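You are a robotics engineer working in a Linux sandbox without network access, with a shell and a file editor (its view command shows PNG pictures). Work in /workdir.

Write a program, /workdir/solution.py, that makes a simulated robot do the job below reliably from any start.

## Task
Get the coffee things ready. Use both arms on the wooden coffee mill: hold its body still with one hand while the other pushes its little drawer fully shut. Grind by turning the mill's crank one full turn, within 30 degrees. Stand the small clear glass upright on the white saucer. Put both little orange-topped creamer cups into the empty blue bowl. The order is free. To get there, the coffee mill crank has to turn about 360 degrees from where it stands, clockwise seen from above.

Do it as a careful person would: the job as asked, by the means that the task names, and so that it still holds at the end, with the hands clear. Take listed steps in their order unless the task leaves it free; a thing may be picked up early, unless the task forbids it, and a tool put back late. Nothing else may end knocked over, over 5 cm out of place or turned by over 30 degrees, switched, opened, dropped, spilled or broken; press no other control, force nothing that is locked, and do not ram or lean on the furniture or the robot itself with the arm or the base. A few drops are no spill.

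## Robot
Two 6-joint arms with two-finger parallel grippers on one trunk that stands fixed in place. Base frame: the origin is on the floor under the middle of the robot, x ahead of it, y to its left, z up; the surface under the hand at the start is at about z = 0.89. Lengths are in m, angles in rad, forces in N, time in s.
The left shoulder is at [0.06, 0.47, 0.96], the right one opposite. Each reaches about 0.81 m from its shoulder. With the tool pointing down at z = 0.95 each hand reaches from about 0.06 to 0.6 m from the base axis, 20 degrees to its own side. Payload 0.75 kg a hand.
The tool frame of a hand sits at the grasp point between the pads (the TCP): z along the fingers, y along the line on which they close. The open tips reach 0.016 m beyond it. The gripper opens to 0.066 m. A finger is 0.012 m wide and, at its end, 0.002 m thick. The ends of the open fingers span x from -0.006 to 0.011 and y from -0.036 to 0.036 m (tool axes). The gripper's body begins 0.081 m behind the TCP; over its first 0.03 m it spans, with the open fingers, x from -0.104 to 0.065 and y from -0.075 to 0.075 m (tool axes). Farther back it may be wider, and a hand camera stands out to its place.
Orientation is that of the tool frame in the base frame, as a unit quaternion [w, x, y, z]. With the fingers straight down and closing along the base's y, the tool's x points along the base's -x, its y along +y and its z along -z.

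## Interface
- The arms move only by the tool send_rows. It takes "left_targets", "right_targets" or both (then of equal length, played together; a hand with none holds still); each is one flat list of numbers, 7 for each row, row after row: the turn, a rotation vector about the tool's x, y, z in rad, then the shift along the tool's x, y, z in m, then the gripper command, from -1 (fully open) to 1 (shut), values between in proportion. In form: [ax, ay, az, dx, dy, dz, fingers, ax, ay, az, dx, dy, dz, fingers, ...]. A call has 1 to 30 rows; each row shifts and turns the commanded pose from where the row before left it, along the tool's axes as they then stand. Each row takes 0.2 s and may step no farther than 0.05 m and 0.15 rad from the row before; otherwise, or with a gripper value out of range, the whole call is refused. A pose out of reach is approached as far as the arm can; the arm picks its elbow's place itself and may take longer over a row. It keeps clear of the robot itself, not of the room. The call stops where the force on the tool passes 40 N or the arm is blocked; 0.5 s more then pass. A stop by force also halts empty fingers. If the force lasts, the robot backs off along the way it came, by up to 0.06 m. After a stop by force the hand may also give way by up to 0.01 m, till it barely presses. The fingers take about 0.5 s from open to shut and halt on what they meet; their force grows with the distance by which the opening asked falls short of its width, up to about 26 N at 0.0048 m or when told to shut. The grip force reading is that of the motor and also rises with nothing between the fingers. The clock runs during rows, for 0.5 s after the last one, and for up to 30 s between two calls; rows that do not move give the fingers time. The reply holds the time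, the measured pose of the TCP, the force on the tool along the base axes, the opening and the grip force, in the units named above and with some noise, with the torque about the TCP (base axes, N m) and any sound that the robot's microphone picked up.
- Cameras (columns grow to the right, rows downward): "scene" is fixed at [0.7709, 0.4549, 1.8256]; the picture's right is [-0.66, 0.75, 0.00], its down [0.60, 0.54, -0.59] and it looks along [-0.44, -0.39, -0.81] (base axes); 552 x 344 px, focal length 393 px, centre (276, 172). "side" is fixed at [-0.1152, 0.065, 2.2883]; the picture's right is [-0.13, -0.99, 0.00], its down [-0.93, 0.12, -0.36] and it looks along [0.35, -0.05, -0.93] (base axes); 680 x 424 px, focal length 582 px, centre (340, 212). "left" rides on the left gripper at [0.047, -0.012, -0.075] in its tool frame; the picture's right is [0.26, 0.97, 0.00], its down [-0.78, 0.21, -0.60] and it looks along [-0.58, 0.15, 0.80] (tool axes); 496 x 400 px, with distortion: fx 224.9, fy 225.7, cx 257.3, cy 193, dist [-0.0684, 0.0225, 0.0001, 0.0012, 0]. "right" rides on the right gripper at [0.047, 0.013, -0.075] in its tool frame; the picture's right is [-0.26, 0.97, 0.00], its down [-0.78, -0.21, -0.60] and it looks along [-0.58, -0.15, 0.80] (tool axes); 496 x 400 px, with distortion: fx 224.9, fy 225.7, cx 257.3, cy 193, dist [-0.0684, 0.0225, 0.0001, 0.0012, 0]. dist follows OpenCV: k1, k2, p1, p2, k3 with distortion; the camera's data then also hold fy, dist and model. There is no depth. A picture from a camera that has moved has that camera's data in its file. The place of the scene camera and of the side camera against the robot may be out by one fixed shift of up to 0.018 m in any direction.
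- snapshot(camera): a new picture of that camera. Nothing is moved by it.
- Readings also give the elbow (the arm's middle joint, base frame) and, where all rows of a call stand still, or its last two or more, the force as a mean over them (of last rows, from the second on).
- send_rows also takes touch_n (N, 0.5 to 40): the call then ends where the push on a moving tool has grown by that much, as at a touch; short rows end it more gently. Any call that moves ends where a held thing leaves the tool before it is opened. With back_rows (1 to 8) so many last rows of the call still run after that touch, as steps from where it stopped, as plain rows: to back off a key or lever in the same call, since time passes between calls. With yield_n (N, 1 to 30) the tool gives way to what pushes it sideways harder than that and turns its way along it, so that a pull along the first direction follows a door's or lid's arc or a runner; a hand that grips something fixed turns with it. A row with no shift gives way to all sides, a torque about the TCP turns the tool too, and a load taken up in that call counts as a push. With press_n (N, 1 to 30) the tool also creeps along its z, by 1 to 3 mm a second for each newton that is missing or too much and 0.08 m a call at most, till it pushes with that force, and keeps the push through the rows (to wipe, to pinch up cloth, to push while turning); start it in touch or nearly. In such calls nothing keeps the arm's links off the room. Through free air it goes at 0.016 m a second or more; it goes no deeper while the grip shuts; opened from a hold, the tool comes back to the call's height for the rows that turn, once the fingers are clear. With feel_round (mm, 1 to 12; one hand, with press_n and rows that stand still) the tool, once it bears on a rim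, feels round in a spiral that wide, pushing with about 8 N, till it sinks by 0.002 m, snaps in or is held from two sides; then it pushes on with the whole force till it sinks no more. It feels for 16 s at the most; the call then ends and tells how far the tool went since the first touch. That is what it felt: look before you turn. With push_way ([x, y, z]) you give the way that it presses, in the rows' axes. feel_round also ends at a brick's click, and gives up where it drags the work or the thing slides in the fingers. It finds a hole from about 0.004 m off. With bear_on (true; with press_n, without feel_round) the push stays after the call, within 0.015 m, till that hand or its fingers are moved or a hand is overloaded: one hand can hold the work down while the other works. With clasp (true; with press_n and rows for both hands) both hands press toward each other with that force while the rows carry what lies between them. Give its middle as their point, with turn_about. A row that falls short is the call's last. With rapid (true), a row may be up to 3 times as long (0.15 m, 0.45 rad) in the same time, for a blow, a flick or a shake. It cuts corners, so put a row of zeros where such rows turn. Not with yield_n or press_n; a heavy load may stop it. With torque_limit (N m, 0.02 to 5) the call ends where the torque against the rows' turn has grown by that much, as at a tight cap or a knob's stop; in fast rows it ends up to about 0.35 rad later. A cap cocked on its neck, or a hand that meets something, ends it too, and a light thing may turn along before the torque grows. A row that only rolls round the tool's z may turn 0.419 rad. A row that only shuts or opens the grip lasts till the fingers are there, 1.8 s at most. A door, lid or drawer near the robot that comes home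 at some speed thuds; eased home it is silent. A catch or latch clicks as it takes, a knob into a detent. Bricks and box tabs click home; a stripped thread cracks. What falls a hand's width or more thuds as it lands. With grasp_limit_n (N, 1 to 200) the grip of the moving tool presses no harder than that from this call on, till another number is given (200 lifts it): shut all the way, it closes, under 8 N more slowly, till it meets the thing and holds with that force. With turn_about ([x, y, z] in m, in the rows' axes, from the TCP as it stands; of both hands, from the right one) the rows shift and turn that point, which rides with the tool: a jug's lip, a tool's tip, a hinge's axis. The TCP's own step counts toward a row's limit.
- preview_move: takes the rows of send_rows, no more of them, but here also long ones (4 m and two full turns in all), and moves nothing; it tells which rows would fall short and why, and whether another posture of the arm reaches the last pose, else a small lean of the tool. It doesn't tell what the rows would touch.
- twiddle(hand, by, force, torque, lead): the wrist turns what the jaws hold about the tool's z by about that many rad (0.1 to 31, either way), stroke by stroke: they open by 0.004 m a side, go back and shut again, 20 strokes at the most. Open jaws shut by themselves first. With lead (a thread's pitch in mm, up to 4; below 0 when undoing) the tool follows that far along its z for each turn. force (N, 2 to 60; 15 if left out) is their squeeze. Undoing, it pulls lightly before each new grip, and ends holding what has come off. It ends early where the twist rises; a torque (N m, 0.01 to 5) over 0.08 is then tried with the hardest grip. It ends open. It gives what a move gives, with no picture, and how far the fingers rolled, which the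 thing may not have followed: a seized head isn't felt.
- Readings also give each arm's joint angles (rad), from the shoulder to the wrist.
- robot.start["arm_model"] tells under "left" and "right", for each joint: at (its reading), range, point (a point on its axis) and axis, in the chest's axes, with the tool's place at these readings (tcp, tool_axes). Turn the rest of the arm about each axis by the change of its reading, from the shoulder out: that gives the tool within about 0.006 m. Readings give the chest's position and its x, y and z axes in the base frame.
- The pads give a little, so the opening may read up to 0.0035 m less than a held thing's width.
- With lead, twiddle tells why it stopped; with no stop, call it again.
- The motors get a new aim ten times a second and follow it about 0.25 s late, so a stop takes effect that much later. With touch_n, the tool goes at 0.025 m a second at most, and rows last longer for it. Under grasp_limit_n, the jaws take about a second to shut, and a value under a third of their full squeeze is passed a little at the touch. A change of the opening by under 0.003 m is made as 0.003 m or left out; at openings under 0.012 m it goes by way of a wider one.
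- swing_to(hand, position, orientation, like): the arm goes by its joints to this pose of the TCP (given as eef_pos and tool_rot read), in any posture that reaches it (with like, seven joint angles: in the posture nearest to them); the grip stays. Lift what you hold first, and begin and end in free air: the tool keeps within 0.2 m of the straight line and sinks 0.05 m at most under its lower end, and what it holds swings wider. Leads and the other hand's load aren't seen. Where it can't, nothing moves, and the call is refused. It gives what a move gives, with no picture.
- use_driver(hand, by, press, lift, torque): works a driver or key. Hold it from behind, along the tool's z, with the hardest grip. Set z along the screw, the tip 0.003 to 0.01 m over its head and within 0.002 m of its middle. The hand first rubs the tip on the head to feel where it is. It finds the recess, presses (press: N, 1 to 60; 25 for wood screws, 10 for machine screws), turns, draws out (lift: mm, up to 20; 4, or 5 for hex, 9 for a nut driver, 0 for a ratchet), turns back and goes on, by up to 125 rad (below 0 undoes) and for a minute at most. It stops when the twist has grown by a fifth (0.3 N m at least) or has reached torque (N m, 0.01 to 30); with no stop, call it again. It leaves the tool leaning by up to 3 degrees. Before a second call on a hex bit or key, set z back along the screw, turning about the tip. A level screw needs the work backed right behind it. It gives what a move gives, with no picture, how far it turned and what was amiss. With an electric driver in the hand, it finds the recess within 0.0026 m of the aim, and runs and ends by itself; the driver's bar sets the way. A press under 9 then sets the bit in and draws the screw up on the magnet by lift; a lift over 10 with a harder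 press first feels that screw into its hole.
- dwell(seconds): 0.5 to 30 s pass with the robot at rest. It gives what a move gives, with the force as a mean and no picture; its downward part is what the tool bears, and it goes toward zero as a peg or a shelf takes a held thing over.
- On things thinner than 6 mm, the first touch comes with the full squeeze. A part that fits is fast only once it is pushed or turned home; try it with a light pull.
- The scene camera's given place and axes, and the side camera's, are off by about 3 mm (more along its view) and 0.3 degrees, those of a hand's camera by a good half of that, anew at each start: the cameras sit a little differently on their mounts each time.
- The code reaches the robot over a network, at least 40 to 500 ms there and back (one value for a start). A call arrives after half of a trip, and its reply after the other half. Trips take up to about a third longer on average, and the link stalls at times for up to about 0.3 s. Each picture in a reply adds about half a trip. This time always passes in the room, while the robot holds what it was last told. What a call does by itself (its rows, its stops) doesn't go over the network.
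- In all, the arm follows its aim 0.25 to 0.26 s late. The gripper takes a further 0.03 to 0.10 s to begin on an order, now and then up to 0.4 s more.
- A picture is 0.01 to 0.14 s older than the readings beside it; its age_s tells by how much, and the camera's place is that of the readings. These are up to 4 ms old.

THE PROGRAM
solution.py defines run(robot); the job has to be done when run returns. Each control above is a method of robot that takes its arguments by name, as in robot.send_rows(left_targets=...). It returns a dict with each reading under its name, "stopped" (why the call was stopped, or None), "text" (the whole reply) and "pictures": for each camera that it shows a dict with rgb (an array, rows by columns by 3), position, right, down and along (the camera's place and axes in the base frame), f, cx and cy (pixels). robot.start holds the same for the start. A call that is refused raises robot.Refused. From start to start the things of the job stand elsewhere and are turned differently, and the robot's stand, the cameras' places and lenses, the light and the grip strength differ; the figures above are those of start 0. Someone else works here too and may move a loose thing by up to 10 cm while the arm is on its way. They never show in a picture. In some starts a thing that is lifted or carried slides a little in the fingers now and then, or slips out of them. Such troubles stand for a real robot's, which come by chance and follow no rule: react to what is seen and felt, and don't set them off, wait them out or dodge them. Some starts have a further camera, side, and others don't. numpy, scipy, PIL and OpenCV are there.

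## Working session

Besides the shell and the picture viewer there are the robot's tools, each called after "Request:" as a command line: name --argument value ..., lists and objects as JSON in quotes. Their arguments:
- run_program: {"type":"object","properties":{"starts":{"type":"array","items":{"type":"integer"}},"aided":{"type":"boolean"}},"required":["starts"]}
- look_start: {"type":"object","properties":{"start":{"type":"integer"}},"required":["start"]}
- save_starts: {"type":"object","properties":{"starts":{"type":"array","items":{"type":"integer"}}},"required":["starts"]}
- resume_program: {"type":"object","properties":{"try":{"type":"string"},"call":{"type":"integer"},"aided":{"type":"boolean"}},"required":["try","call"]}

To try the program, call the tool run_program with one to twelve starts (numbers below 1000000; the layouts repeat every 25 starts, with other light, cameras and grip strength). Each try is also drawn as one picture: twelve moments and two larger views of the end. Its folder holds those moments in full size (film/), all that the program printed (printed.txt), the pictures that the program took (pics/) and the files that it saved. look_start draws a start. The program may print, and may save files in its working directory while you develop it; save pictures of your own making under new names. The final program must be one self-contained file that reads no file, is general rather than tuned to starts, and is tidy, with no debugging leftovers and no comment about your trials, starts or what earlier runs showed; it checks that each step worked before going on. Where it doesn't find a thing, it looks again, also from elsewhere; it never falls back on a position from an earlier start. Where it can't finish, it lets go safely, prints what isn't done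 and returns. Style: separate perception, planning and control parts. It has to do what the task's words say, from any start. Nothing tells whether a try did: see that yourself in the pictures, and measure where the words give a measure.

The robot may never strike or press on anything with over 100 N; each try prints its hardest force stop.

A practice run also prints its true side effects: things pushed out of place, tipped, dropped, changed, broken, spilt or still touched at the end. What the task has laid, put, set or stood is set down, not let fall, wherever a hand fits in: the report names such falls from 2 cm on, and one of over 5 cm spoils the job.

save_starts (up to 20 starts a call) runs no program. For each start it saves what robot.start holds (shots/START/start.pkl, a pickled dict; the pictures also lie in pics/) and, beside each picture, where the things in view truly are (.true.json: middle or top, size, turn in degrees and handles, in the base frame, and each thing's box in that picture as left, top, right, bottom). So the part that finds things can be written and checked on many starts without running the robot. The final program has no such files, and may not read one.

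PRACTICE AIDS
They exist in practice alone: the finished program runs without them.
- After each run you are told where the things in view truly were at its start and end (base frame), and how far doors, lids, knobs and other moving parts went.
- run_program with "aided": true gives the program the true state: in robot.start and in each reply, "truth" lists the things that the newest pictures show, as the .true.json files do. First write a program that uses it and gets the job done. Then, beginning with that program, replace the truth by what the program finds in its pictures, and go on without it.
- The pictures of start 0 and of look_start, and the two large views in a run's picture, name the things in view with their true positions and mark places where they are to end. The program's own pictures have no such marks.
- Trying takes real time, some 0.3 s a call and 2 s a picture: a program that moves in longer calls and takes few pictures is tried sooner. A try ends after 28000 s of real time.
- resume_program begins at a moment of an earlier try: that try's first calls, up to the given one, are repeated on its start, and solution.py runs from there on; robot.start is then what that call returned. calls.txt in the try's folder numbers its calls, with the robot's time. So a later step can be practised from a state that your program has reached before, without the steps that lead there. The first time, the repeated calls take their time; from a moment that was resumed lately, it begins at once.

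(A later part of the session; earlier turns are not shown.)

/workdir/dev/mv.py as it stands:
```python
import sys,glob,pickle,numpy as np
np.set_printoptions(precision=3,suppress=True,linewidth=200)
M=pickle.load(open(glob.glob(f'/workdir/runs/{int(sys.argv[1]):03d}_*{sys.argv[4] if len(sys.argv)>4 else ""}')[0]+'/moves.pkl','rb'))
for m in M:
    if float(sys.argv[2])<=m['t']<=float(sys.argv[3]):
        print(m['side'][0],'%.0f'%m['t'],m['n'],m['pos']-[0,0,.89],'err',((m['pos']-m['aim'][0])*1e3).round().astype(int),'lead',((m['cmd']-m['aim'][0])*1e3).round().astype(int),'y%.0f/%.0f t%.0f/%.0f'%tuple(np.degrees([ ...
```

Request:
run_program --starts '[40,42,43,44,45,46,48,49,57,29]' --aided true

```text
start 40: the program ran to its end; ended at 360 s after 245 calls; force stops 1, the hardest at 40 N; side effects: none; picture: runs/027_start40/film.png
truly, at the start (base frame, m): hand coffee mill middle [0.5, 0.059, 0.981], turned -150.0 degrees; coffee mill drawer middle [0.466, 0.118, 0.924], slid to 0.06 (shut 0.0, open 0.08); coffee mill crank middle [0.45, 0.03, 1.103], turned to -0.0 degrees (shut 0.0, open 360.0); small glass middle [0.462, -0.314, 0.935], turned -39.0 degrees; saucer middle [0.55, -0.16, 0.902], turned 8.0 degrees; creamer cup middle [0.531, 0.278, 0.911], turned 112.0 degrees; cereal bowl middle [0.66, 0.318, 0.92], turned 173.0 degrees; creamer cup middle [0.416, 0.265, 0.911], turned 19.0 degrees; basting brush middle [0.615, -0.586, 0.897], turned 90.0 degrees
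truly, at the end (base frame, m): hand coffee mill middle [0.501, 0.059, 0.981], turned -149.0 degrees; coffee mill drawer middle [0.497, 0.066, 0.924], slid to 0.0 (shut 0.0, open 0.08); coffee mill crank middle [0.451, 0.032, 1.103], turned to 362.3 degrees (shut 0.0, open 360.0); small glass middle [0.554, -0.166, 0.94], turned -16.0 degrees; saucer middle [0.55, -0.16, 0.902], turned 8.0 degrees; creamer cup middle [0.638, 0.32, 0.925], turned 132.0 degrees; cereal bowl middle [0.66, 0.318, 0.92], turned 173.0 degrees; creamer cup middle [0.68, 0.316, 0.921], turned 37.0 degrees; basting brush middle [0.615, -0.586, 0.897], turned 90.0 degrees
truly, parts that move: coffee mill drawer slides from 0 (shut) to 80 (open) mm: 60 at the start, -0 to 60 on the way, 0 at the end; coffee mill crank turns from 0 (shut) to 360 (open) degrees: -0 at the start, -0.5 to 362.3 on the way, 362.3 at the end; thermometer button slides from 0 (shut) to 4 (open) mm: -0 at the start, -0 to -0 on the way, -0 at the end; kitchen scale tare button slides from 0 (shut) to 2 (open) mm: -0 at the start, -0 to -0 on the way, -0 at the end
234    !! stopped 155 stopped in row 24 (left hand): the force on the tool passed its limit at 40 N (the readings are from after the stop); the commanded pose is now the measured one

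start 42: the program ran to its end; ended at 473 s after 274 calls; force stops 0; side effects: none; picture: runs/027_start42/film.png
truly, at the start (base frame, m): hand coffee mill middle [0.45, -0.012, 0.981], turned -150.0 degrees; coffee mill drawer middle [0.416, 0.047, 0.924], slid to 0.06 (shut 0.0, open 0.08); coffee mill crank middle [0.4, -0.041, 1.103], turned to -0.0 degrees (shut 0.0, open 360.0); small glass middle [0.328, -0.203, 0.935], turned 88.0 degrees; saucer middle [0.52, -0.3, 0.902], turned 76.0 degrees; creamer cup middle [0.553, 0.281, 0.911], turned -66.0 degrees; cereal bowl middle [0.693, 0.081, 0.92], turned 70.0 degrees; creamer cup middle [0.314, 0.152, 0.911], turned -67.0 degrees; basting brush middle [0.565, -0.536, 0.897], turned 90.0 degrees; oil dish middle [0.565, -0.71, 0.908], turned 90.0 degrees
truly, at the end (base frame, m): hand coffee mill middle [0.452, -0.013, 0.981], turned -150.0 degrees; coffee mill drawer middle [0.448, -0.006, 0.924], slid to 0.0 (shut 0.0, open 0.08); coffee mill crank middle [0.402, -0.042, 1.103], turned to 359.7 degrees (shut 0.0, open 360.0); small glass middle [0.52, -0.301, 0.94], turned 64.0 degrees; saucer middle [0.52, -0.3, 0.902], turned 76.0 degrees; creamer cup middle [0.67, 0.092, 0.927], turned -114.0 degrees; cereal bowl middle [0.692, 0.082, 0.92], turned 68.0 degrees; creamer cup middle [0.708, 0.071, 0.92], turned -33.0 degrees; basting brush middle [0.565, -0.536, 0.897], turned 90.0 degrees; oil dish middle [0.565, -0.71, 0.908], turned 90.0 degrees
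truly, parts that move: coffee mill drawer slides from 0 (shut) to 80 (open) mm: 60 at the start, -0 to 60 on the way, 0 at the end; coffee mill crank turns from 0 (shut) to 360 (open) degrees: -0 at the start, -0.2 to 359.7 on the way, 359.7 at the end; thermometer button slides from 0 (shut) to 4 (open) mm: -0 at the start, -0 to -0 on the way, -0 at the end; kitchen scale tare button slides from 0 (shut) to 2 (open) mm: -0 at the start, -0 to -0 on the way, -0 at the end
26 Setback: the creamer cup is no longer in front of the hand

start 43: the program ran to its end; ended at 360 s after 254 calls; force stops 0; side effects: none; picture: runs/027_start43/film.png
truly, at the start (base frame, m): hand coffee mill middle [0.5, -0.052, 0.981], turned -150.0 degrees; coffee mill drawer middle [0.466, 0.007, 0.924], slid to 0.06 (shut 0.0, open 0.08); coffee mill crank middle [0.45, -0.081, 1.103], turned to -0.0 degrees (shut 0.0, open 360.0); small glass middle [0.401, -0.305, 0.935], turned 0.0 degrees; saucer middle [0.568, -0.271, 0.902], turned -83.0 degrees; creamer cup middle [0.482, 0.134, 0.911], turned -82.0 degrees; cereal bowl middle [0.647, 0.201, 0.92], turned -84.0 degrees; creamer cup middle [0.403, 0.154, 0.911], turned 139.0 degrees
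truly, at the end (base frame, m): hand coffee mill middle [0.501, -0.052, 0.981], turned -150.0 degrees; coffee mill drawer middle [0.497, -0.045, 0.924], slid to 0.0 (shut 0.0, open 0.08); coffee mill crank middle [0.453, -0.084, 1.103], turned to 356.3 degrees (shut 0.0, open 360.0); small glass middle [0.565, -0.277, 0.94], turned -1.0 degrees; saucer middle [0.57, -0.269, 0.902], turned -81.0 degrees; creamer cup middle [0.627, 0.211, 0.926], turned -74.0 degrees; cereal bowl middle [0.647, 0.201, 0.92], turned -84.0 degrees; creamer cup middle [0.664, 0.19, 0.921], turned 155.0 degrees
truly, parts that move: coffee mill drawer slides from 0 (shut) to 80 (open) mm: 60 at the start, -0 to 60 on the way, 0 at the end; coffee mill crank turns from 0 (shut) to 360 (open) degrees: -0 at the start, -1.4 to 356.3 on the way, 356.3 at the end; thermometer button slides from 0 (shut) to 4 (open) mm: -0 at the start, -0 to -0 on the way, -0 at the end; kitchen scale tare button slides from 0 (shut) to 2 (open) mm: -0 at the start, -0 to -0 on the way, -0 at the end

start 44: the program ran to its end; ended at 391 s after 268 calls; force stops 0; side effects: none; picture: runs/027_start44/film.png
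truly, at the start (base frame, m): hand coffee mill middle [0.5, 0.018, 0.981], turned -150.0 degrees; coffee mill drawer middle [0.466, 0.077, 0.924], slid to 0.06 (shut 0.0, open 0.08); coffee mill crank middle [0.45, -0.011, 1.103], turned to -0.0 degrees (shut 0.0, open 360.0); small glass middle [0.476, -0.272, 0.935], turned 160.0 degrees; saucer middle [0.6, -0.182, 0.902], turned -90.0 degrees; creamer cup middle [0.554, 0.4, 0.911], turned 60.0 degrees; cereal bowl middle [0.622, 0.245, 0.92], turned -140.0 degrees; creamer cup middle [0.443, 0.394, 0.911], turned -166.0 degrees; basting brush middle [0.615, -0.536, 0.897], turned 90.0 degrees
truly, at the end (base frame, m): hand coffee mill middle [0.5, 0.018, 0.981], turned -150.0 degrees; coffee mill drawer middle [0.496, 0.025, 0.924], slid to 0.0 (shut 0.0, open 0.08); coffee mill crank middle [0.451, -0.012, 1.103], turned to 357.9 degrees (shut 0.0, open 360.0); small glass middle [0.602, -0.183, 0.94], turned 164.0 degrees; saucer middle [0.6, -0.182, 0.902], turned -90.0 degrees; creamer cup middle [0.641, 0.239, 0.921], turned 57.0 degrees; cereal bowl middle [0.622, 0.245, 0.92], turned -140.0 degrees; creamer cup middle [0.601, 0.253, 0.927], turned 137.0 degrees; basting brush middle [0.615, -0.536, 0.897], turned 90.0 degrees
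truly, parts that move: coffee mill drawer slides from 0 (shut) to 80 (open) mm: 60 at the start, -0 to 60 on the way, 0 at the end; coffee mill crank turns from 0 (shut) to 360 (open) degrees: -0 at the start, -0.2 to 357.9 on the way, 357.9 at the end; thermometer button slides from 0 (shut) to 4 (open) mm: -0 at the start, -0 to -0 on the way, -0 at the end; kitchen scale tare button slides from 0 (shut) to 2 (open) mm: -0 at the start, -0 to -0 on the way, -0 at the end; churn paddle turns from 0 (shut) to 360 (open) degrees: -0 at the start, -0 to -0 on the way, -0 at the end
19 Setback: the creamer cup is no longer in front of the hand

start 45: the program ran to its end; ended at 455 s after 262 calls; force stops 0; side effects: saucer was pushed out of place; picture: runs/027_start45/film.png
truly, at the start (base frame, m): hand coffee mill middle [0.45, 0.026, 0.981], turned -150.0 degrees; coffee mill drawer middle [0.416, 0.085, 0.924], slid to 0.06 (shut 0.0, open 0.08); coffee mill crank middle [0.4, -0.003, 1.103], turned to -0.0 degrees (shut 0.0, open 360.0); small glass middle [0.304, -0.195, 0.935], turned 19.0 degrees; saucer middle [0.522, -0.155, 0.902], turned -89.0 degrees; creamer cup middle [0.391, 0.321, 0.911], turned 17.0 degrees; cereal bowl middle [0.554, 0.226, 0.92], turned -72.0 degrees; creamer cup middle [0.288, 0.17, 0.911], turned -21.0 degrees; basting brush middle [0.565, -0.636, 0.897], turned 90.0 degrees
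truly, at the end (base frame, m): hand coffee mill middle [0.452, 0.026, 0.981], turned -149.0 degrees; coffee mill drawer middle [0.448, 0.033, 0.924], slid to 0.0 (shut 0.0, open 0.08); coffee mill crank middle [0.402, -0.002, 1.103], turned to 361.6 degrees (shut 0.0, open 360.0); small glass middle [0.655, -0.117, 0.94], turned -37.0 degrees; saucer middle [0.65, -0.113, 0.902], turned -75.0 degrees; creamer cup middle [0.541, 0.233, 0.917], turned 9.0 degrees; cereal bowl middle [0.554, 0.226, 0.92], turned -72.0 degrees; creamer cup middle [0.288, 0.17, 0.911], turned -21.0 degrees; basting brush middle [0.565, -0.636, 0.897], turned 90.0 degrees
truly, parts that move: coffee mill drawer slides from 0 (shut) to 80 (open) mm: 60 at the start, -0 to 60 on the way, 0 at the end; coffee mill crank turns from 0 (shut) to 360 (open) degrees: -0 at the start, -0.1 to 361.6 on the way, 361.6 at the end; thermometer button slides from 0 (shut) to 4 (open) mm: -0 at the start, -0 to -0 on the way, -0 at the end; kitchen scale tare button slides from 0 (shut) to 2 (open) mm: -0 at the start, -0 to -0 on the way, -0 at the end; churn paddle turns from 0 (shut) to 360 (open) degrees: -0 at the start, -0 to -0 on the way, -0 at the end
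400 Setback: the saucer is not where it was

start 46: the program ran to its end; ended at 350 s after 258 calls; force stops 0; side effects: none; picture: runs/027_start46/film.png
truly, at the start (base frame, m): hand coffee mill middle [0.5, -0.027, 0.981], turned -150.0 degrees; coffee mill drawer middle [0.466, 0.032, 0.924], slid to 0.06 (shut 0.0, open 0.08); coffee mill crank middle [0.45, -0.056, 1.103], turned to -0.0 degrees (shut 0.0, open 360.0); small glass middle [0.421, -0.307, 0.935], turned -162.0 degrees; saucer middle [0.566, -0.232, 0.902], turned 87.0 degrees; creamer cup middle [0.55, 0.34, 0.911], turned -108.0 degrees; cereal bowl middle [0.64, 0.183, 0.92], turned -144.0 degrees; creamer cup middle [0.419, 0.29, 0.911], turned 65.0 degrees; basting brush middle [0.615, -0.586, 0.897], turned 90.0 degrees
truly, at the end (base frame, m): hand coffee mill middle [0.502, -0.027, 0.981], turned -149.0 degrees; coffee mill drawer middle [0.498, -0.02, 0.924], slid to 0.0 (shut 0.0, open 0.08); coffee mill crank middle [0.453, -0.057, 1.103], turned to 359.6 degrees (shut 0.0, open 360.0); small glass middle [0.564, -0.234, 0.94], turned -166.0 degrees; saucer middle [0.566, -0.232, 0.902], turned 86.0 degrees; creamer cup middle [0.655, 0.171, 0.92], turned -116.0 degrees; cereal bowl middle [0.64, 0.183, 0.92], turned -144.0 degrees; creamer cup middle [0.621, 0.197, 0.927], turned 46.0 degrees; basting brush middle [0.615, -0.586, 0.897], turned 90.0 degrees
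truly, parts that move: coffee mill drawer slides from 0 (shut) to 80 (open) mm: 60 at the start, -0 to 60 on the way, 0 at the end; coffee mill crank turns from 0 (shut) to 360 (open) degrees: -0 at the start, -0.1 to 359.6 on the way, 359.6 at the end; thermometer button slides from 0 (shut) to 4 (open) mm: -0 at the start, -0 to -0 on the way, -0 at the end; kitchen scale tare button slides from 0 (shut) to 2 (open) mm: -0 at the start, -0 to -0 on the way, -0 at the end

start 48: the program ran to its end; ended at 443 s after 282 calls; force stops 0; side effects: none; picture: runs/027_start48/film.png
truly, at the start (base frame, m): hand coffee mill middle [0.508, -0.05, 0.981], turned -150.0 degrees; coffee mill drawer middle [0.474, 0.009, 0.924], slid to 0.06 (shut 0.0, open 0.08); coffee mill crank middle [0.458, -0.079, 1.103], turned to -0.0 degrees (shut 0.0, open 360.0); small glass middle [0.495, -0.306, 0.935], turned 90.0 degrees; saucer middle [0.608, -0.25, 0.902], turned -90.0 degrees; creamer cup middle [0.447, 0.304, 0.911], turned 57.0 degrees; cereal bowl middle [0.746, 0.2, 0.92], turned 12.0 degrees; creamer cup middle [0.459, 0.121, 0.911], turned -172.0 degrees
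truly, at the end (base frame, m): hand coffee mill middle [0.505, -0.052, 0.981], turned -152.0 degrees; coffee mill drawer middle [0.501, -0.045, 0.924], slid to 0.0 (shut 0.0, open 0.08); coffee mill crank middle [0.459, -0.086, 1.103], turned to 352.1 degrees (shut 0.0, open 360.0); small glass middle [0.607, -0.247, 0.94], turned 88.0 degrees; saucer middle [0.608, -0.25, 0.902], turned -90.0 degrees; creamer cup middle [0.762, 0.199, 0.919], turned 28.0 degrees; cereal bowl middle [0.745, 0.201, 0.92], turned 16.0 degrees; creamer cup middle [0.719, 0.214, 0.928], turned -161.0 degrees
truly, parts that move: coffee mill drawer slides from 0 (shut) to 80 (open) mm: 60 at the start, -0 to 60 on the way, 0 at the end; coffee mill crank turns from 0 (shut) to 360 (open) degrees: -0 at the start, -1 to 352.1 on the way, 352.1 at the end; thermometer button slides from 0 (shut) to 4 (open) mm: -0 at the start, -0 to -0 on the way, -0 at the end; kitchen scale tare button slides from 0 (shut) to 2 (open) mm: -0 at the start, -0 to -0 on the way, -0 at the end
22 Setback: the creamer cup is no longer in front of the hand

start 49: the program ran to its end; ended at 420 s after 257 calls; force stops 0; side effects: none; picture: runs/027_start49/film.png
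truly, at the start (base frame, m): hand coffee mill middle [0.45, 0.006, 0.981], turned -150.0 degrees; coffee mill drawer middle [0.416, 0.065, 0.924], slid to 0.06 (shut 0.0, open 0.08); coffee mill crank middle [0.4, -0.023, 1.103], turned to -0.0 degrees (shut 0.0, open 360.0); small glass middle [0.44, -0.372, 0.935], turned -84.0 degrees; saucer middle [0.483, -0.2, 0.902], turned 127.0 degrees; creamer cup middle [0.283, 0.367, 0.911], turned 134.0 degrees; cereal bowl middle [0.665, 0.097, 0.92], turned 65.0 degrees; creamer cup middle [0.38, 0.281, 0.911], turned 179.0 degrees; basting brush middle [0.565, -0.536, 0.897], turned 90.0 degrees; oil dish middle [0.565, -0.71, 0.908], turned 90.0 degrees
truly, at the end (base frame, m): hand coffee mill middle [0.45, 0.004, 0.981], turned -150.0 degrees; coffee mill drawer middle [0.446, 0.011, 0.924], slid to 0.0 (shut 0.0, open 0.08); coffee mill crank middle [0.402, -0.026, 1.103], turned to 358.1 degrees (shut 0.0, open 360.0); small glass middle [0.484, -0.199, 0.94], turned -66.0 degrees; saucer middle [0.483, -0.2, 0.902], turned 127.0 degrees; creamer cup middle [0.64, 0.11, 0.927], turned 177.0 degrees; cereal bowl middle [0.663, 0.098, 0.92], turned 61.0 degrees; creamer cup middle [0.677, 0.088, 0.919], turned 137.0 degrees; basting brush middle [0.565, -0.536, 0.897], turned 90.0 degrees; oil dish middle [0.565, -0.71, 0.908], turned 90.0 degrees
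truly, parts that move: coffee mill drawer slides from 0 (shut) to 80 (open) mm: 60 at the start, -0 to 60 on the way, 0 at the end; coffee mill crank turns from 0 (shut) to 360 (open) degrees: -0 at the start, -0.1 to 358.1 on the way, 358.1 at the end; thermometer button slides from 0 (shut) to 4 (open) mm: -0 at the start, -0 to -0 on the way, -0 at the end; kitchen scale tare button slides from 0 (shut) to 2 (open) mm: -0 at the start, -0 to -0 on the way, -0 at the end

start 57: the program ran to its end; ended at 359 s after 225 calls; force stops 0; side effects: none; picture: runs/027_start57/film.png
truly, at the start (base frame, m): hand coffee mill middle [0.402, -0.1, 0.981], turned -150.0 degrees; coffee mill drawer middle [0.368, -0.041, 0.924], slid to 0.06 (shut 0.0, open 0.08); coffee mill crank middle [0.352, -0.128, 1.103], turned to -0.0 degrees (shut 0.0, open 360.0); small glass middle [0.33, -0.38, 0.935], turned 171.0 degrees; saucer middle [0.502, -0.3, 0.902], turned -90.0 degrees; creamer cup middle [0.332, 0.246, 0.911], turned 109.0 degrees; cereal bowl middle [0.628, -0.015, 0.92], turned 15.0 degrees; creamer cup middle [0.288, 0.104, 0.911], turned 8.0 degrees; coffee mill hopper middle [0.402, -0.1, 1.011], turned 90.0 degrees
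truly, at the end (base frame, m): hand coffee mill middle [0.403, -0.1, 0.981], turned -149.0 degrees; coffee mill drawer middle [0.399, -0.093, 0.924], slid to -0.0 (shut 0.0, open 0.08); coffee mill crank middle [0.361, -0.138, 1.103], turned to 348.8 degrees (shut 0.0, open 360.0); small glass middle [0.501, -0.297, 0.94], turned -152.0 degrees; saucer middle [0.502, -0.3, 0.902], turned -90.0 degrees; creamer cup middle [0.593, -0.005, 0.95], turned -175.0 degrees; cereal bowl middle [0.626, -0.015, 0.92], turned 13.0 degrees; creamer cup middle [0.64, -0.01, 0.919], turned 31.0 degrees; basting brush middle [0.565, -0.586, 0.897], turned 90.0 degrees; coffee mill hopper middle [0.403, -0.1, 1.011], turned 91.0 degrees; cream jug middle [0.646, -0.35, 0.955], turned -90.0 degrees
truly, parts that move: coffee mill drawer slides from 0 (shut) to 80 (open) mm: 60 at the start, -0 to 60 on the way, -0 at the end; coffee mill crank turns from 0 (shut) to 360 (open) degrees: -0 at the start, -0.7 to 348.8 on the way, 348.8 at the end; thermometer button slides from 0 (shut) to 4 (open) mm: -0 at the start, -0 to -0 on the way, -0 at the end; kitchen scale tare button slides from 0 (shut) to 2 (open) mm: -0 at the start, -0 to -0 on the way, -0 at the end

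start 29: the program ran to its end; ended at 374 s after 243 calls; force stops 0; side effects: none; picture: runs/027_start29/film.png
truly, at the start (base frame, m): hand coffee mill middle [0.45, -0.038, 0.981], turned -150.0 degrees; coffee mill drawer middle [0.416, 0.021, 0.924], slid to 0.06 (shut 0.0, open 0.08); coffee mill crank middle [0.4, -0.067, 1.103], turned to -0.0 degrees (shut 0.0, open 360.0); small glass middle [0.308, -0.35, 0.935], turned -39.0 degrees; saucer middle [0.519, -0.232, 0.902], turned 1.0 degrees; creamer cup middle [0.426, 0.354, 0.911], turned -39.0 degrees; cereal bowl middle [0.601, 0.189, 0.92], turned -163.0 degrees; creamer cup middle [0.342, 0.283, 0.911], turned -150.0 degrees; basting brush middle [0.565, -0.486, 0.897], turned 90.0 degrees; oil dish middle [0.565, -0.66, 0.908], turned 90.0 degrees
truly, at the end (base frame, m): hand coffee mill middle [0.451, -0.037, 0.981], turned -150.0 degrees; coffee mill drawer middle [0.447, -0.031, 0.924], slid to 0.0 (shut 0.0, open 0.08); coffee mill crank middle [0.404, -0.07, 1.103], turned to 356.0 degrees (shut 0.0, open 360.0); small glass middle [0.518, -0.232, 0.94], turned -67.0 degrees; saucer middle [0.519, -0.232, 0.902], turned 1.0 degrees; creamer cup middle [0.582, 0.2, 0.924], turned -50.0 degrees; cereal bowl middle [0.601, 0.189, 0.92], turned -163.0 degrees; creamer cup middle [0.622, 0.182, 0.922], turned -136.0 degrees; basting brush middle [0.565, -0.486, 0.897], turned 90.0 degrees; oil dish middle [0.565, -0.66, 0.908], turned 90.0 degrees
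truly, parts that move: coffee mill drawer slides from 0 (shut) to 80 (open) mm: 60 at the start, -0 to 60 on the way, 0 at the end; coffee mill crank turns from 0 (shut) to 360 (open) degrees: -0 at the start, -0.5 to 356 on the way, 356 at the end; thermometer button slides from 0 (shut) to 4 (open) mm: -0 at the start, -0 to -0 on the way, -0 at the end; kitchen scale tare button slides from 0 (shut) to 2 (open) mm: -0 at the start, -0 to -0 on the way, -0 at the end
```

```bash
cd /workdir && (head -16 runs/027_start45/trace.txt; echo ...; tail -22 runs/027_start45/trace.txt; echo; head -32 runs/027_start57/trace.txt) | cut -c1-130; python dev/mv.py 27 375 425 start45 | cut -c1-150
```

```text
   9 #2 blue bowl [[0, -1, -4]]
  12 #4 inbowl 0.88 [[5, -43]]
  12 #4 inbowl 0.73 []
  12 #4 inbowl 0.55 []
  16 #5 creamer cup [[4, 2, -4]]
  22 #6 ahead creamer cup [0, -2, 1]
  25 #7 ahead creamer cup [-1, -2, 0]
  36 #7 shut left 0.0462 tilt 23 z 35
  41 #8 blue bowl [[-1, -3, -2]]
  55 #9 blue bowl [[0, -1, -4]]
  58 #11 inbowl 0.87 [[-15, 7], [5, -43]]
  58 #11 inbowl 0.73 [[-19, 7]]
  58 #11 inbowl 0.53 [[-15, 5]]
  63 #12 glass [[0, 3, 7]]
  70 #13 mill ([-1, -9, 1], 'yaw 119 dr 59.2/60.0')
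  82 #14 mill ([3, 0, 3], 'yaw 119 dr 59.2/60.0')
...
 348 #45 glass [[-1, 1, 4]]
 351 #46 ahead glass [-1, -1, 8]
 354 #47 ahead glass [0, -2, 6]
 362 #47 shut right 0.0532 tilt 37 z 66
 367 #48 saucer [[1, -3, 2]]
 369 #49 saucer [[1, -3, 4]]
 371 #50 saucer [[3, -1, 8]]
 395 #50 press False 32 lag 12
 397 #50     ["right hand out of reach, approached as far as the arm can: row 1 (row 1: the arm can't take that pose from this pos
 400 #50 Setback: the saucer is not where it was
 404 #51 saucer [[1, -4, 1]]
 404 #51 glass []
 408 #52 glass [[0, 1, 4]]
 411 #53 ahead glass [6, -4, 7]
 414 #54 ahead glass [7, -3, 3]
 423 #54 shut right 0.0516 tilt 52 z 62
 428 #55 saucer [[13, 20, 0]]
 430 #56 saucer [[0, -4, 3]]
 432 #57 saucer [[-1, -5, 3]]
 444 #57 press True 11 lag 1
 451 #58 saucer [[2, -4, 1]]
 451 #58 glass [[3, -2, 10]]

  10 #2 blue bowl [[0, -4, -11]]
  14 #4 inbowl 0.68 []
  14 #4 inbowl 0.82 []
  14 #4 inbowl 0.89 []
  18 #5 creamer cup [[5, 2, -9]]
  32 #6 ahead creamer cup [-12, 8, 1]
  34 #7 ahead creamer cup [-12, 8, 1]
  40 #7 shut right 0.0475 tilt 46 z 36
  52 #8 blue bowl [[1, 1, 1]]
  70 #9 blue bowl [[-1, -4, -11]]
  74 #11 inbowl 0.69 [[9, 9]]
  74 #11 inbowl 0.82 [[9, 9]]
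  74 #11 inbowl 0.89 [[7, 9]]
  77 #12 creamer cup [[4, 3, -7]]
  83 #13 ahead creamer cup [-7, -4, -4]
  85 #14 ahead creamer cup [-7, -4, -4]
  92 #14 shut left 0.0461 tilt 52 z 28
  98 #15 blue bowl [[2, -3, -8]]
 110 #16 blue bowl [[-1, -4, -12]]
 114 #18 inbowl 0.70 [[-25, -5], [15, 3]]
 114 #18 inbowl 0.82 [[11, 5], [-43, 3]]
 114 #18 inbowl 0.89 [[9, 5], [-41, 5]]
 118 #19 glass [[0, 2, 3]]
 120 #20 mill ([-5, 15, 3], 'yaw 123 dr 58.5/60.0')
 127 #21 mill ([-2, 9, 4], 'yaw 122 dr 58.5/60.0')
 129 #22 crank 357/-0
 136 #23 mill ahead ([0, 4, -4], 'yaw 121')
 146 #23 press True 3 lag 8
 148 #23 shut right 0.0118 tilt 51 z 110
 153 #24 mill ahead ([0, 2, -7], 'yaw 121')
 170 #24 press True 17 lag 5
 184 #25 mill ([-5, 14, 1], 'yaw 124 dr 0.4/0.0')
r 378 21 [ 0.305 -0.195  0.101] err [ 1  2 10] lead [-2 -2 -6] y49/49 t39/38 s0.304 F18 w0.055 
r 380 4 [ 0.304 -0.195  0.078] err [ 2  3 13] lead [-2 -2 -6] y49/49 t40/38 s0.288 F16 w0.053 
r 382 3 [ 0.304 -0.195  0.075] err [ 2  3 13] lead [-2 -2 -6] y49/49 t39/38 s0.288 F22 w0.052 
r 383 3 [ 0.304 -0.195  0.073] err [ 2  4 15] lead [-2 -2 -6] y49/49 t40/38 s0.286 F25 w0.052 
r 385 3 [ 0.304 -0.195  0.07 ] err [ 2  4 14] lead [-2 -2 -6] y49/49 t40/38 s0.284 F24 w0.052 
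r 386 3 [ 0.304 -0.195  0.065] err [ 2  4 13] lead [-2 -2 -6] y49/49 t40/38 s0.282 F22 w0.052 
r 388 3 [ 0.304 -0.195  0.062] err [ 2  3 13] lead [-2 -2 -6] y49/49 t40/38 s0.281 F22 w0.051 
r 389 3 [ 0.305 -0.195  0.06 ] err [ 3  4 14] lead [-2 -2 -6] y49/49 t40/38 s0.279 F24 w0.051 
r 391 3 [ 0.305 -0.195  0.057] err [ 3  4 14] lead [-2 -2 -6] y49/49 t40/38 s0.277 F24 w0.051 
r 392 3 [ 0.305 -0.195  0.052] err [ 3  3 12] lead [-2 -2 -6] y48/49 t40/38 s0.276 F22 w0.050 
r 394 3 [ 0.305 -0.195  0.047] err [ 3  3 10] lead [-2 -2 -6] y48/49 t40/38 s0.274 F20 w0.049 
r 395 3 [ 0.305 -0.195  0.046] err [ 3  4 12] lead [-2 -2 -6] y48/49 t40/38 s0.274 F23 w0.049 
r 397 1 [ 0.305 -0.195  0.046] err [ 3  4 12] lead [-2 -2 -6] y49/49 t40/38 s0.274 F3 w0.066 right hand out of reach, approached as far as the arm can
r 400 10 [ 0.276 -0.23   0.113] err [-5 -7 -7] lead [1 1 8] y48/49 t41/38 s0.273 F10 w0.066 
r 403 8 [ 0.529 -0.212  0.221] err [-12  -7   8] lead [1 0 4] y61/61 t33/30 s0.548 F20 w0.066 
r 404 1 [ 0.544 -0.209  0.214] err [ 3 -4  1] lead [1 0 4] y61/61 t30/30 s0.566 F24 w0.066 
r 408 8 [ 0.275 -0.226  0.187] err [ 2 -2 -2] lead [-3 -3  4] y98/98 t10/10 s0.437 F14 w0.066 
r 411 7 [ 0.312 -0.248  0.132] err [ 1 -5 -1] lead [-2  0 -5] y94/93 t51/53 s0.329 F7 w0.066 
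r 414 5 [ 0.317 -0.248  0.083] err [ 0 -4 -1] lead [-2 -1 -4] y94/93 t52/53 s0.306 F7 w0.066 
r 415 1 [ 0.319 -0.245  0.08 ] err [ 1 -6 -2] lead [ 1  0 -1] y93/93 t52/53 s0.306 F11 w0.066 
r 416 1 [ 0.318 -0.243  0.08 ] err [ 2 -5 -2] lead [0 0 5] y93/93 t52/53 s0.306 F7 w0.066 
r 418 3 [ 0.318 -0.228  0.077] err [ 3 -6  0] lead [2 1 0] y93/93 t52/53 s0.309 F12 w0.066 
r 419 3 [ 0.317 -0.211  0.071] err [ 4 -5  1] lead [2 1 1] y93/93 t52/53 s0.310 F9 w0.066 
r 421 3 [ 0.314 -0.197  0.062] err [ 3 -5  0] lead [2 1 1] y93/93 t52/53 s0.310 F11 w0.066 
r 423 1 [ 0.314 -0.195  0.062] err [ 3 -4  0] lead [2 1 1] y93/93 t52/53 s0.311 F10 w0.052 
r 424 3 [ 0.316 -0.2    0.089] err [ 2 -5 -3] lead [ 2  1 10] y93/93 t52/53 s0.321 F10 w0.052 
```

View /workdir/runs/027_start45/film.png

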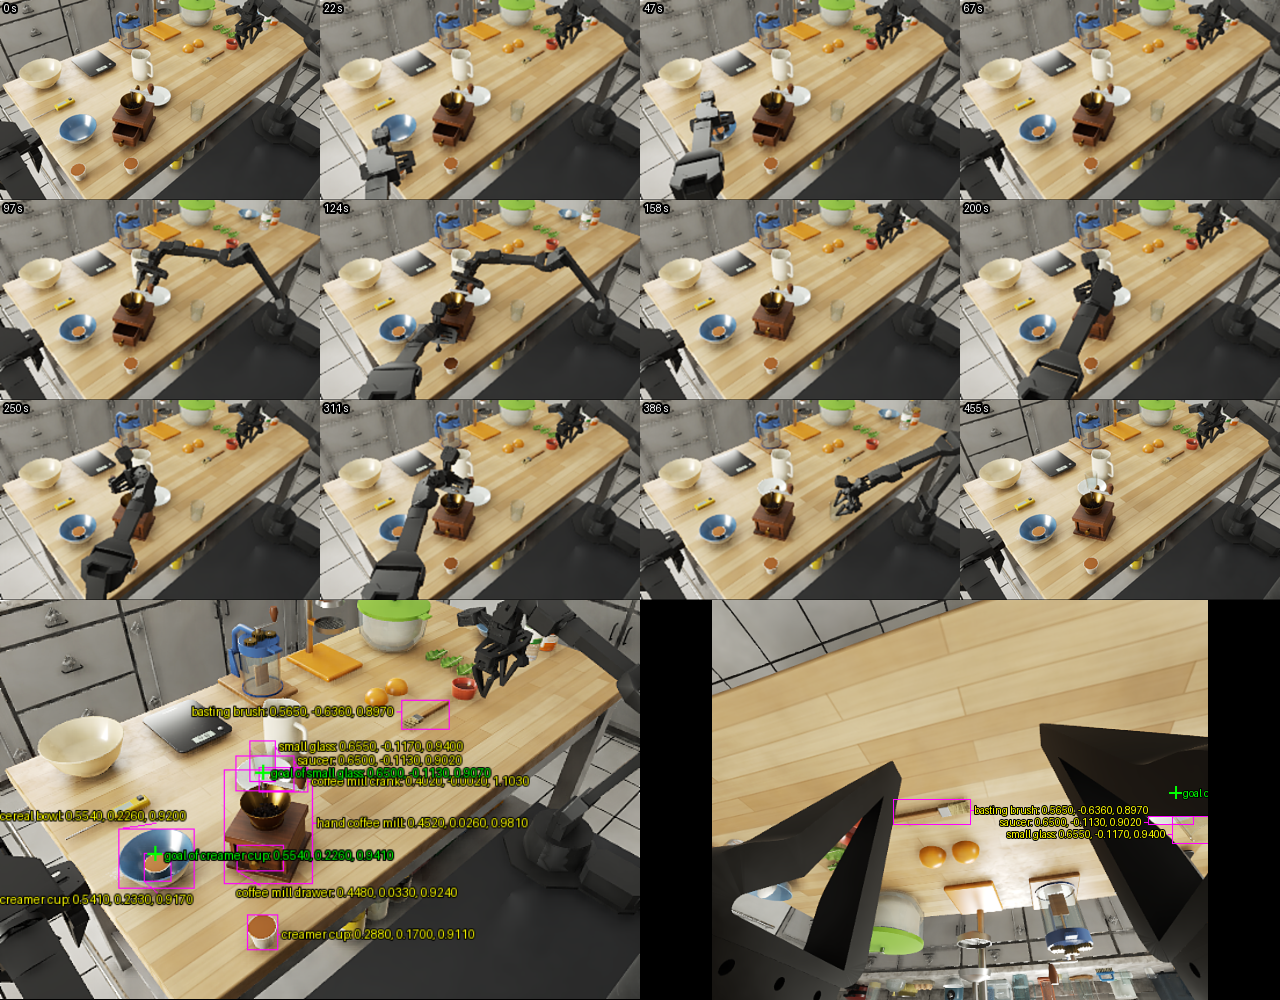

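```bash
cd /workdir && wc -l src/*.py && cat src/a_head.py src/b_shapes.py src/c_view.py
```

```text
   36 src/a_head.py
  133 src/b_shapes.py
  121 src/c_view.py
  183 src/d_match.py
  178 src/e_find.py
  285 src/f_plan.py
  151 src/g_moves.py
  211 src/h_control.py
  200 src/i_bench.py
  331 src/j_steps.py
 1829 total
"""Get the coffee things ready: creamer cups into the bowl, the mill's drawer shut
and its crank turned once, the glass onto the saucer.

The file has four parts: perception (where things are), planning (which poses the
hands take), control (moving the arms) and the steps of the job.
Lengths are in m, angles in rad, all in the robot's base frame unless stated.
"""
from dataclasses import dataclass, replace
from functools import cached_property, lru_cache, partial
from itertools import product

import cv2
import numpy as np
from scipy.spatial.transform import Rotation

UP = np.array([0.0, 0.0, 1.0])
TABLE_Z = 0.89


def heading(angle):
    """The level unit vector at this angle from the base's x axis."""
    return np.array([np.cos(angle), np.sin(angle), 0.0])


def turn(rotvec):
    return cv2.Rodrigues(np.asarray(rotvec, float))[0]


def wrap(angle):
    return (angle + np.pi) % (2 * np.pi) - np.pi


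def level_distance(a, b):
    return float(np.hypot(a[0] - b[0], a[1] - b[1]))


# ======================================================================================
# Perception: the shapes of the things
# ======================================================================================

CUP_HEIGHT, CUP_RADIUS, CUP_FOOT_RADIUS, LID_RADIUS = 0.042, 0.026, 0.017, 0.0245
GLASS_HEIGHT, GLASS_RADIUS, GLASS_FOOT_RADIUS = 0.09, 0.03, 0.025
SAUCER_HEIGHT, SAUCER_RADIUS, SAUCER_FLOOR = 0.023, 0.07, 0.007
BOWL_HEIGHT, BOWL_RADIUS = 0.059, 0.072
BOWL_INSIDE = np.array([(0.0315, 0.006), (0.047, 0.028), (0.065, BOWL_HEIGHT)])  # radius and height of its wall

# The mill in its own frame: x the way the drawer comes out, z up from the table.
MILL_TOP = 0.094
DRAWER_FRONT, DRAWER_MIDDLE = 0.059, 0.041
POST_X, POST_RADIUS = -0.061, 0.005
CRANK_RADIUS, KNOB_WAIST = 0.075, 0.228
KNOB_PROFILE = ((0.0053, 0.2), (0.0128, KNOB_WAIST), (0.0084, 0.2415))


@dataclass(frozen=True)
class Place:
    """Where a thing is. Only the mill has a drawer (how far out) and a crank (its heading)."""
    foot: np.ndarray
    yaw: float = 0.0
    drawer: float = 0.0
    crank: float = 0.0

    def point(self, x, y, z):
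        return self.foot + turn(UP * self.yaw) @ [x, y, z]

    def knob(self):
        return self.foot + CRANK_RADIUS * heading(self.crank) + KNOB_WAIST * UP


def lathe(profile, sides=32):
    """Corners of a convex solid that is round about z; the profile holds (radius, z) pairs."""
    a = np.arange(sides) * 2 * np.pi / sides
    return np.vstack([np.column_stack([r * np.cos(a), r * np.sin(a), np.full(sides, z)])
                      for r, z in profile])


def block(xs, ys, zs):
    return np.array([[x, y, z] for x in xs for y in ys for z in zs], float)


def along_x(corners, height):
    """A shape that was made about z, laid along x at this height."""
    return corners[:, [2, 0, 1]] + height * UP


def plate(half_width, bottom, top):
    return block((-half_width, half_width), (-half_width, half_width), (bottom, top))


def drawer_knob_parts(place):
    front = DRAWER_FRONT + place.drawer
    return [along_x(lathe(((0.011, front + 0.02), (0.0077, front + 0.026)), 16), DRAWER_MIDDLE)]


def post_parts(place):
    return [lathe(((POST_RADIUS, MILL_TOP), (POST_RADIUS, 0.163)), 12) + [POST_X, 0, 0]]


def mill_parts(place):
    front = DRAWER_FRONT + place.drawer
    drawer = np.vstack([block((0, front - 0.006), (-0.0476, 0.0476), (0.0166, 0.066)),
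                        block((0, front), (-0.0416, 0.0416), (0.0166, 0.066))])
    hopper = lathe(((0.0282, MILL_TOP), (0.0494, 0.1456)))
    bridge = along_x(lathe(((POST_RADIUS, POST_X + 0.01), (POST_RADIUS, -0.005)), 12), 0.1734)
    return [plate(0.07, 0, 0.0104), plate(0.06, 0.0104, 0.075), plate(0.066, 0.075, MILL_TOP),
            drawer, hopper, bridge, *drawer_knob_parts(place), *post_parts(place)]


def knob_parts(place):
    return [lathe(KNOB_PROFILE, 16) + CRANK_RADIUS * heading(place.crank - place.yaw)]


def finger_parts(opening):
    """The two fingers in the tool's frame."""
    corners = ((0.0065, 0, 0.016), (0.0065, 0.002, 0.016), (0.019, 0, -0.066),
               (0.019, 0.034, -0.066), (0.016, 0.034, -0.036))
    return [np.array([(sx * x, sy * (opening / 2 + y), z) for x, y, z in corners for sx in (-1, 1)])
            for sy in (-1, 1)]


@dataclass(frozen=True)
class Outline:
    """The common outline of some convex parts, and the material that fills it."""
    parts: object
    material: str
    margin: float


@dataclass(frozen=True)
class Kind:
    """A kind of round thing: its outlines, its size, how many of it there are, and the share of
    its outlines that a close look has to show."""
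    name: str
    model: tuple
    foot_radius: float
    radius: float
    height: float
    count: int = 1
    support: float = 0.6

    def hull(self, foot):
        return foot + lathe(((self.foot_radius, 0), (self.radius, self.height)), 12)


def round_outline(material, margin, *profile):
    corners = lathe(profile, 64 if profile[0][0] > 0.05 else 32)
    return Outline(lambda place: [corners], material, margin)


LID = (LID_RADIUS, CUP_HEIGHT)
GLASS_OUTSIDE = ((GLASS_FOOT_RADIUS, 0), (GLASS_RADIUS, GLASS_HEIGHT))
GLASS_INSIDE = ((0.0215, 0.0085), (0.0265, GLASS_HEIGHT))

CUP = Kind("creamer cup", (round_outline("lid", 0.005, LID),), CUP_FOOT_RADIUS, CUP_RADIUS, CUP_HEIGHT, 2, 0.92)
BOWL = Kind("blue bowl", (round_outline("blue", 0.008, (BOWL_RADIUS, BOWL_HEIGHT)),), 0.03, BOWL_RADIUS, BOWL_HEIGHT)
SAUCER = Kind("saucer", (round_outline("white", 0.008, (SAUCER_RADIUS, SAUCER_HEIGHT)),),
              0.04, SAUCER_RADIUS, SAUCER_HEIGHT)
GLASS = Kind("glass", (round_outline("glass", 0.003, *GLASS_OUTSIDE), round_outline("glass", 0.003, *GLASS_INSIDE),
                       round_outline("glass floor", 0.003, (0.021, 0.0085))),
             GLASS_FOOT_RADIUS, GLASS_RADIUS, GLASS_HEIGHT)
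CUP_FROM_LOW_DOWN = replace(CUP, support=0.65, model=(
    round_outline("shiny lid", 0.002, LID),
    round_outline("anything", 0.002, LID),
    round_outline("anything", 0.002, (CUP_FOOT_RADIUS, 0), (CUP_RADIUS - 0.0005, CUP_HEIGHT))))
GLASS_ON_SAUCER = replace(GLASS, model=(round_outline("glass on white", 0.003, *GLASS_OUTSIDE), GLASS.model[0]))
MILL = (Outline(mill_parts, "wood", 0.005),)
MILL_FROM_FRONT = (Outline(drawer_knob_parts, "brass", 0.003),) + MILL
MILL_FROM_BEHIND = MILL + (Outline(post_parts, "anything", 0.002),)
KNOB = (Outline(knob_parts, "knob", 0.003),)
# ======================================================================================
# Perception: pictures
# ======================================================================================

def ramp(value, low, high):
    """0 at low, 1 at high, whichever of the two is the greater."""
    return np.clip((value - low) / (high - low), 0, 1)


def table_grid(xs, ys, step):
    x, y = np.meshgrid(np.arange(xs[0], xs[1], step), np.arange(ys[0], ys[1], step), indexing="ij")
    return np.column_stack([x.ravel(), y.ravel(), np.full(x.size, TABLE_Z)])


class View:
    """A picture with its camera. Colours are taken relative to the table's, which takes out
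    the light and the camera's cast. `tcp` is given for a camera that rides on a hand."""

    def __init__(self, picture, tcp=None, hidden=(), known_table=None):
        self.rgb = np.asarray(picture["rgb"], np.float32) + 4
        self.position = np.asarray(picture["position"], float)
        u, _, vt = np.linalg.svd(np.column_stack([picture["right"], picture["down"], picture["along"]]))
        self.axes = u @ vt
        self.focal = np.array([picture["f"], picture.get("fy", picture["f"])])
        self.centre = np.array([picture["cx"], picture["cy"]])
        self.dist = np.asarray(picture.get("dist", np.zeros(5)), float)
        self.tcp = tcp
        self.clear = np.ones(self.rgb.shape[:2], np.float32)
        for corners in hidden:
            self.hide(corners)
        self.table = self._table_colour(known_table)
        self._maps = {}

    def project(self, points):
        """Pixels of the points; those behind or far beside the camera land outside the picture."""
        local = (points - self.position) @ self.axes
        depth = np.maximum(local[..., 2], 1e-3)
        x, y = np.clip(local[..., 0] / depth, -3, 3), np.clip(local[..., 1] / depth, -3, 3)
        if self.dist.any():
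            k1, k2, p1, p2, k3 = self.dist
            r = x * x + y * y
            gain = 1 + r * (k1 + r * (k2 + r * k3))
            x, y = (x * gain + 2 * p1 * x * y + p2 * (r + 2 * x * x),
                    y * gain + p1 * (r + 2 * y * y) + 2 * p2 * x * y)
        return np.stack([x, y], -1) * self.focal + self.centre

    @staticmethod
    def sample(image, pixels):
        """The image at these pixels (rows by columns by 2); 0 outside it."""
        return cv2.remap(image, pixels.astype(np.float32), None, cv2.INTER_LINEAR)

    def hide(self, corners, margin=4):
        """Leave out the pixels that this convex solid covers."""
        self.clear *= 1 - self.covered(corners, margin)

    def covered(self, corners, margin):
        """A map that is 1 on and about the pixels that this convex solid covers."""
        mask = np.zeros_like(self.clear)
        share = np.linspace(0, 1, 9)[:, None, None, None]
        points = (corners[:, None] * share + corners[None] * (1 - share)).reshape(-1, 3)
        local = (points - self.position) @ self.axes
        points = points[np.hypot(local[:, 0], local[:, 1]) < 2.2 * local[:, 2]]
        if len(points) > 2:
            hull = cv2.convexHull(self.project(points).round().astype(np.int32))
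            cv2.fillConvexPoly(mask, hull, 1)
            cv2.polylines(mask, [hull], True, 1, 2 * margin)
        return mask

    def _table_colour(self, known):
        spots = table_grid((0.28, 0.8), (-0.55, 0.4), 0.01)
        if self.tcp is not None:
            spots = spots[np.linalg.norm(spots - self.position, axis=1) < 0.45]
        if len(spots):
            pixels = self.project(spots)[None]
            colours = self.sample(self.rgb, pixels)[0][self.sample(self.clear, pixels)[0] > 0.99]
            red, green, blue = colours.T
            colours = colours[(green > 70) & (red > green) & (red < 1.45 * green)
                              & (blue < 0.88 * red) & (blue > 0.4 * red)]
            if len(colours) > (0 if known is None else 150):
                return np.median(colours, axis=0)
        return np.array([206, 185, 145], np.float32) if known is None else known

    def material(self, name):
        """Two maps of a material: how like it each pixel is, and a sharp one that drops at its edge."""
        if name not in self._maps:
            shade = cv2.GaussianBlur(self.rgb, (0, 0), 0.7) / self.table
            self._maps[name] = tuple(np.ascontiguousarray(m, np.float32) for m in material_maps(name, shade))
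        return self._maps[name]


def material_maps(name, shade):
    red, green, blue = shade.transpose(2, 0, 1)
    light, redness, blueness = np.log(green), np.log(red / green), np.log(blue / green)
    cool = blueness - redness
    dull = ramp(blueness, -0.8, -0.62)  # brass and fruit are of a purer orange than the lids
    if name == "lid":
        return ramp(redness, 0.1, 0.2) * ramp(blueness, -0.18, -0.32) * dull, -blue
    if name == "shiny lid":  # seen from low down it mirrors the room, and goes pale
        return np.ones_like(cool), np.minimum(redness, 0.25)
    if name == "anything":
        return np.ones_like(cool), np.dstack([light, 1.5 * cool, 2 * redness])
    if name == "cup on blue":  # its white side counts too, but its lid for more
        return 0.7 * ramp(cool, 0.55, 0.4) + 0.3 * ramp(cool, 0.05, -0.08), -cool
    if name == "blue":
        return ramp(cool, 0.3, 0.55) * ramp(light, 0.15, 0.0) * ramp(light, -1.5, -1.1), blue - red
    if name == "white":
        return ramp(cool, 0.12, 0.24) * ramp(cool, 0.7, 0.55) * ramp(light, -0.15, 0.0), blue
    if name == "wood":
        return ramp(np.log(blue), -0.4, -0.7) * ramp(cool, -0.02, -0.15), 0.5 * np.minimum(redness, 0.3) - (green + blue) / 2
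    if name == "brass":
        return ramp(-redness - blueness, 0.1, 0.3), np.clip(-redness - blueness, -0.1, 0.4)
    if name == "knob":
        tint = np.minimum(redness, redness + blueness + 0.15)
        return ramp(tint, 0.05, 0.16) * ramp(light, -0.05, -0.3), np.clip(tint, -0.1, 0.25) - 0.3 * np.maximum(green, 0.5)
    if name == "glass on white":
        return ramp(cool, 0.1, 0.2) * ramp(light, -0.5, -0.3), -light
    # The planks are bluer where they are lighter; glass dims them without making them browner.
    on_table = ramp(light, -0.75, -0.55) * ramp(np.abs(redness), 0.22, 0.14) * ramp(np.abs(blueness), 0.32, 0.22)
    if name == "glass":
        return on_table, 0.7 * cool - light
    return on_table, cool
```

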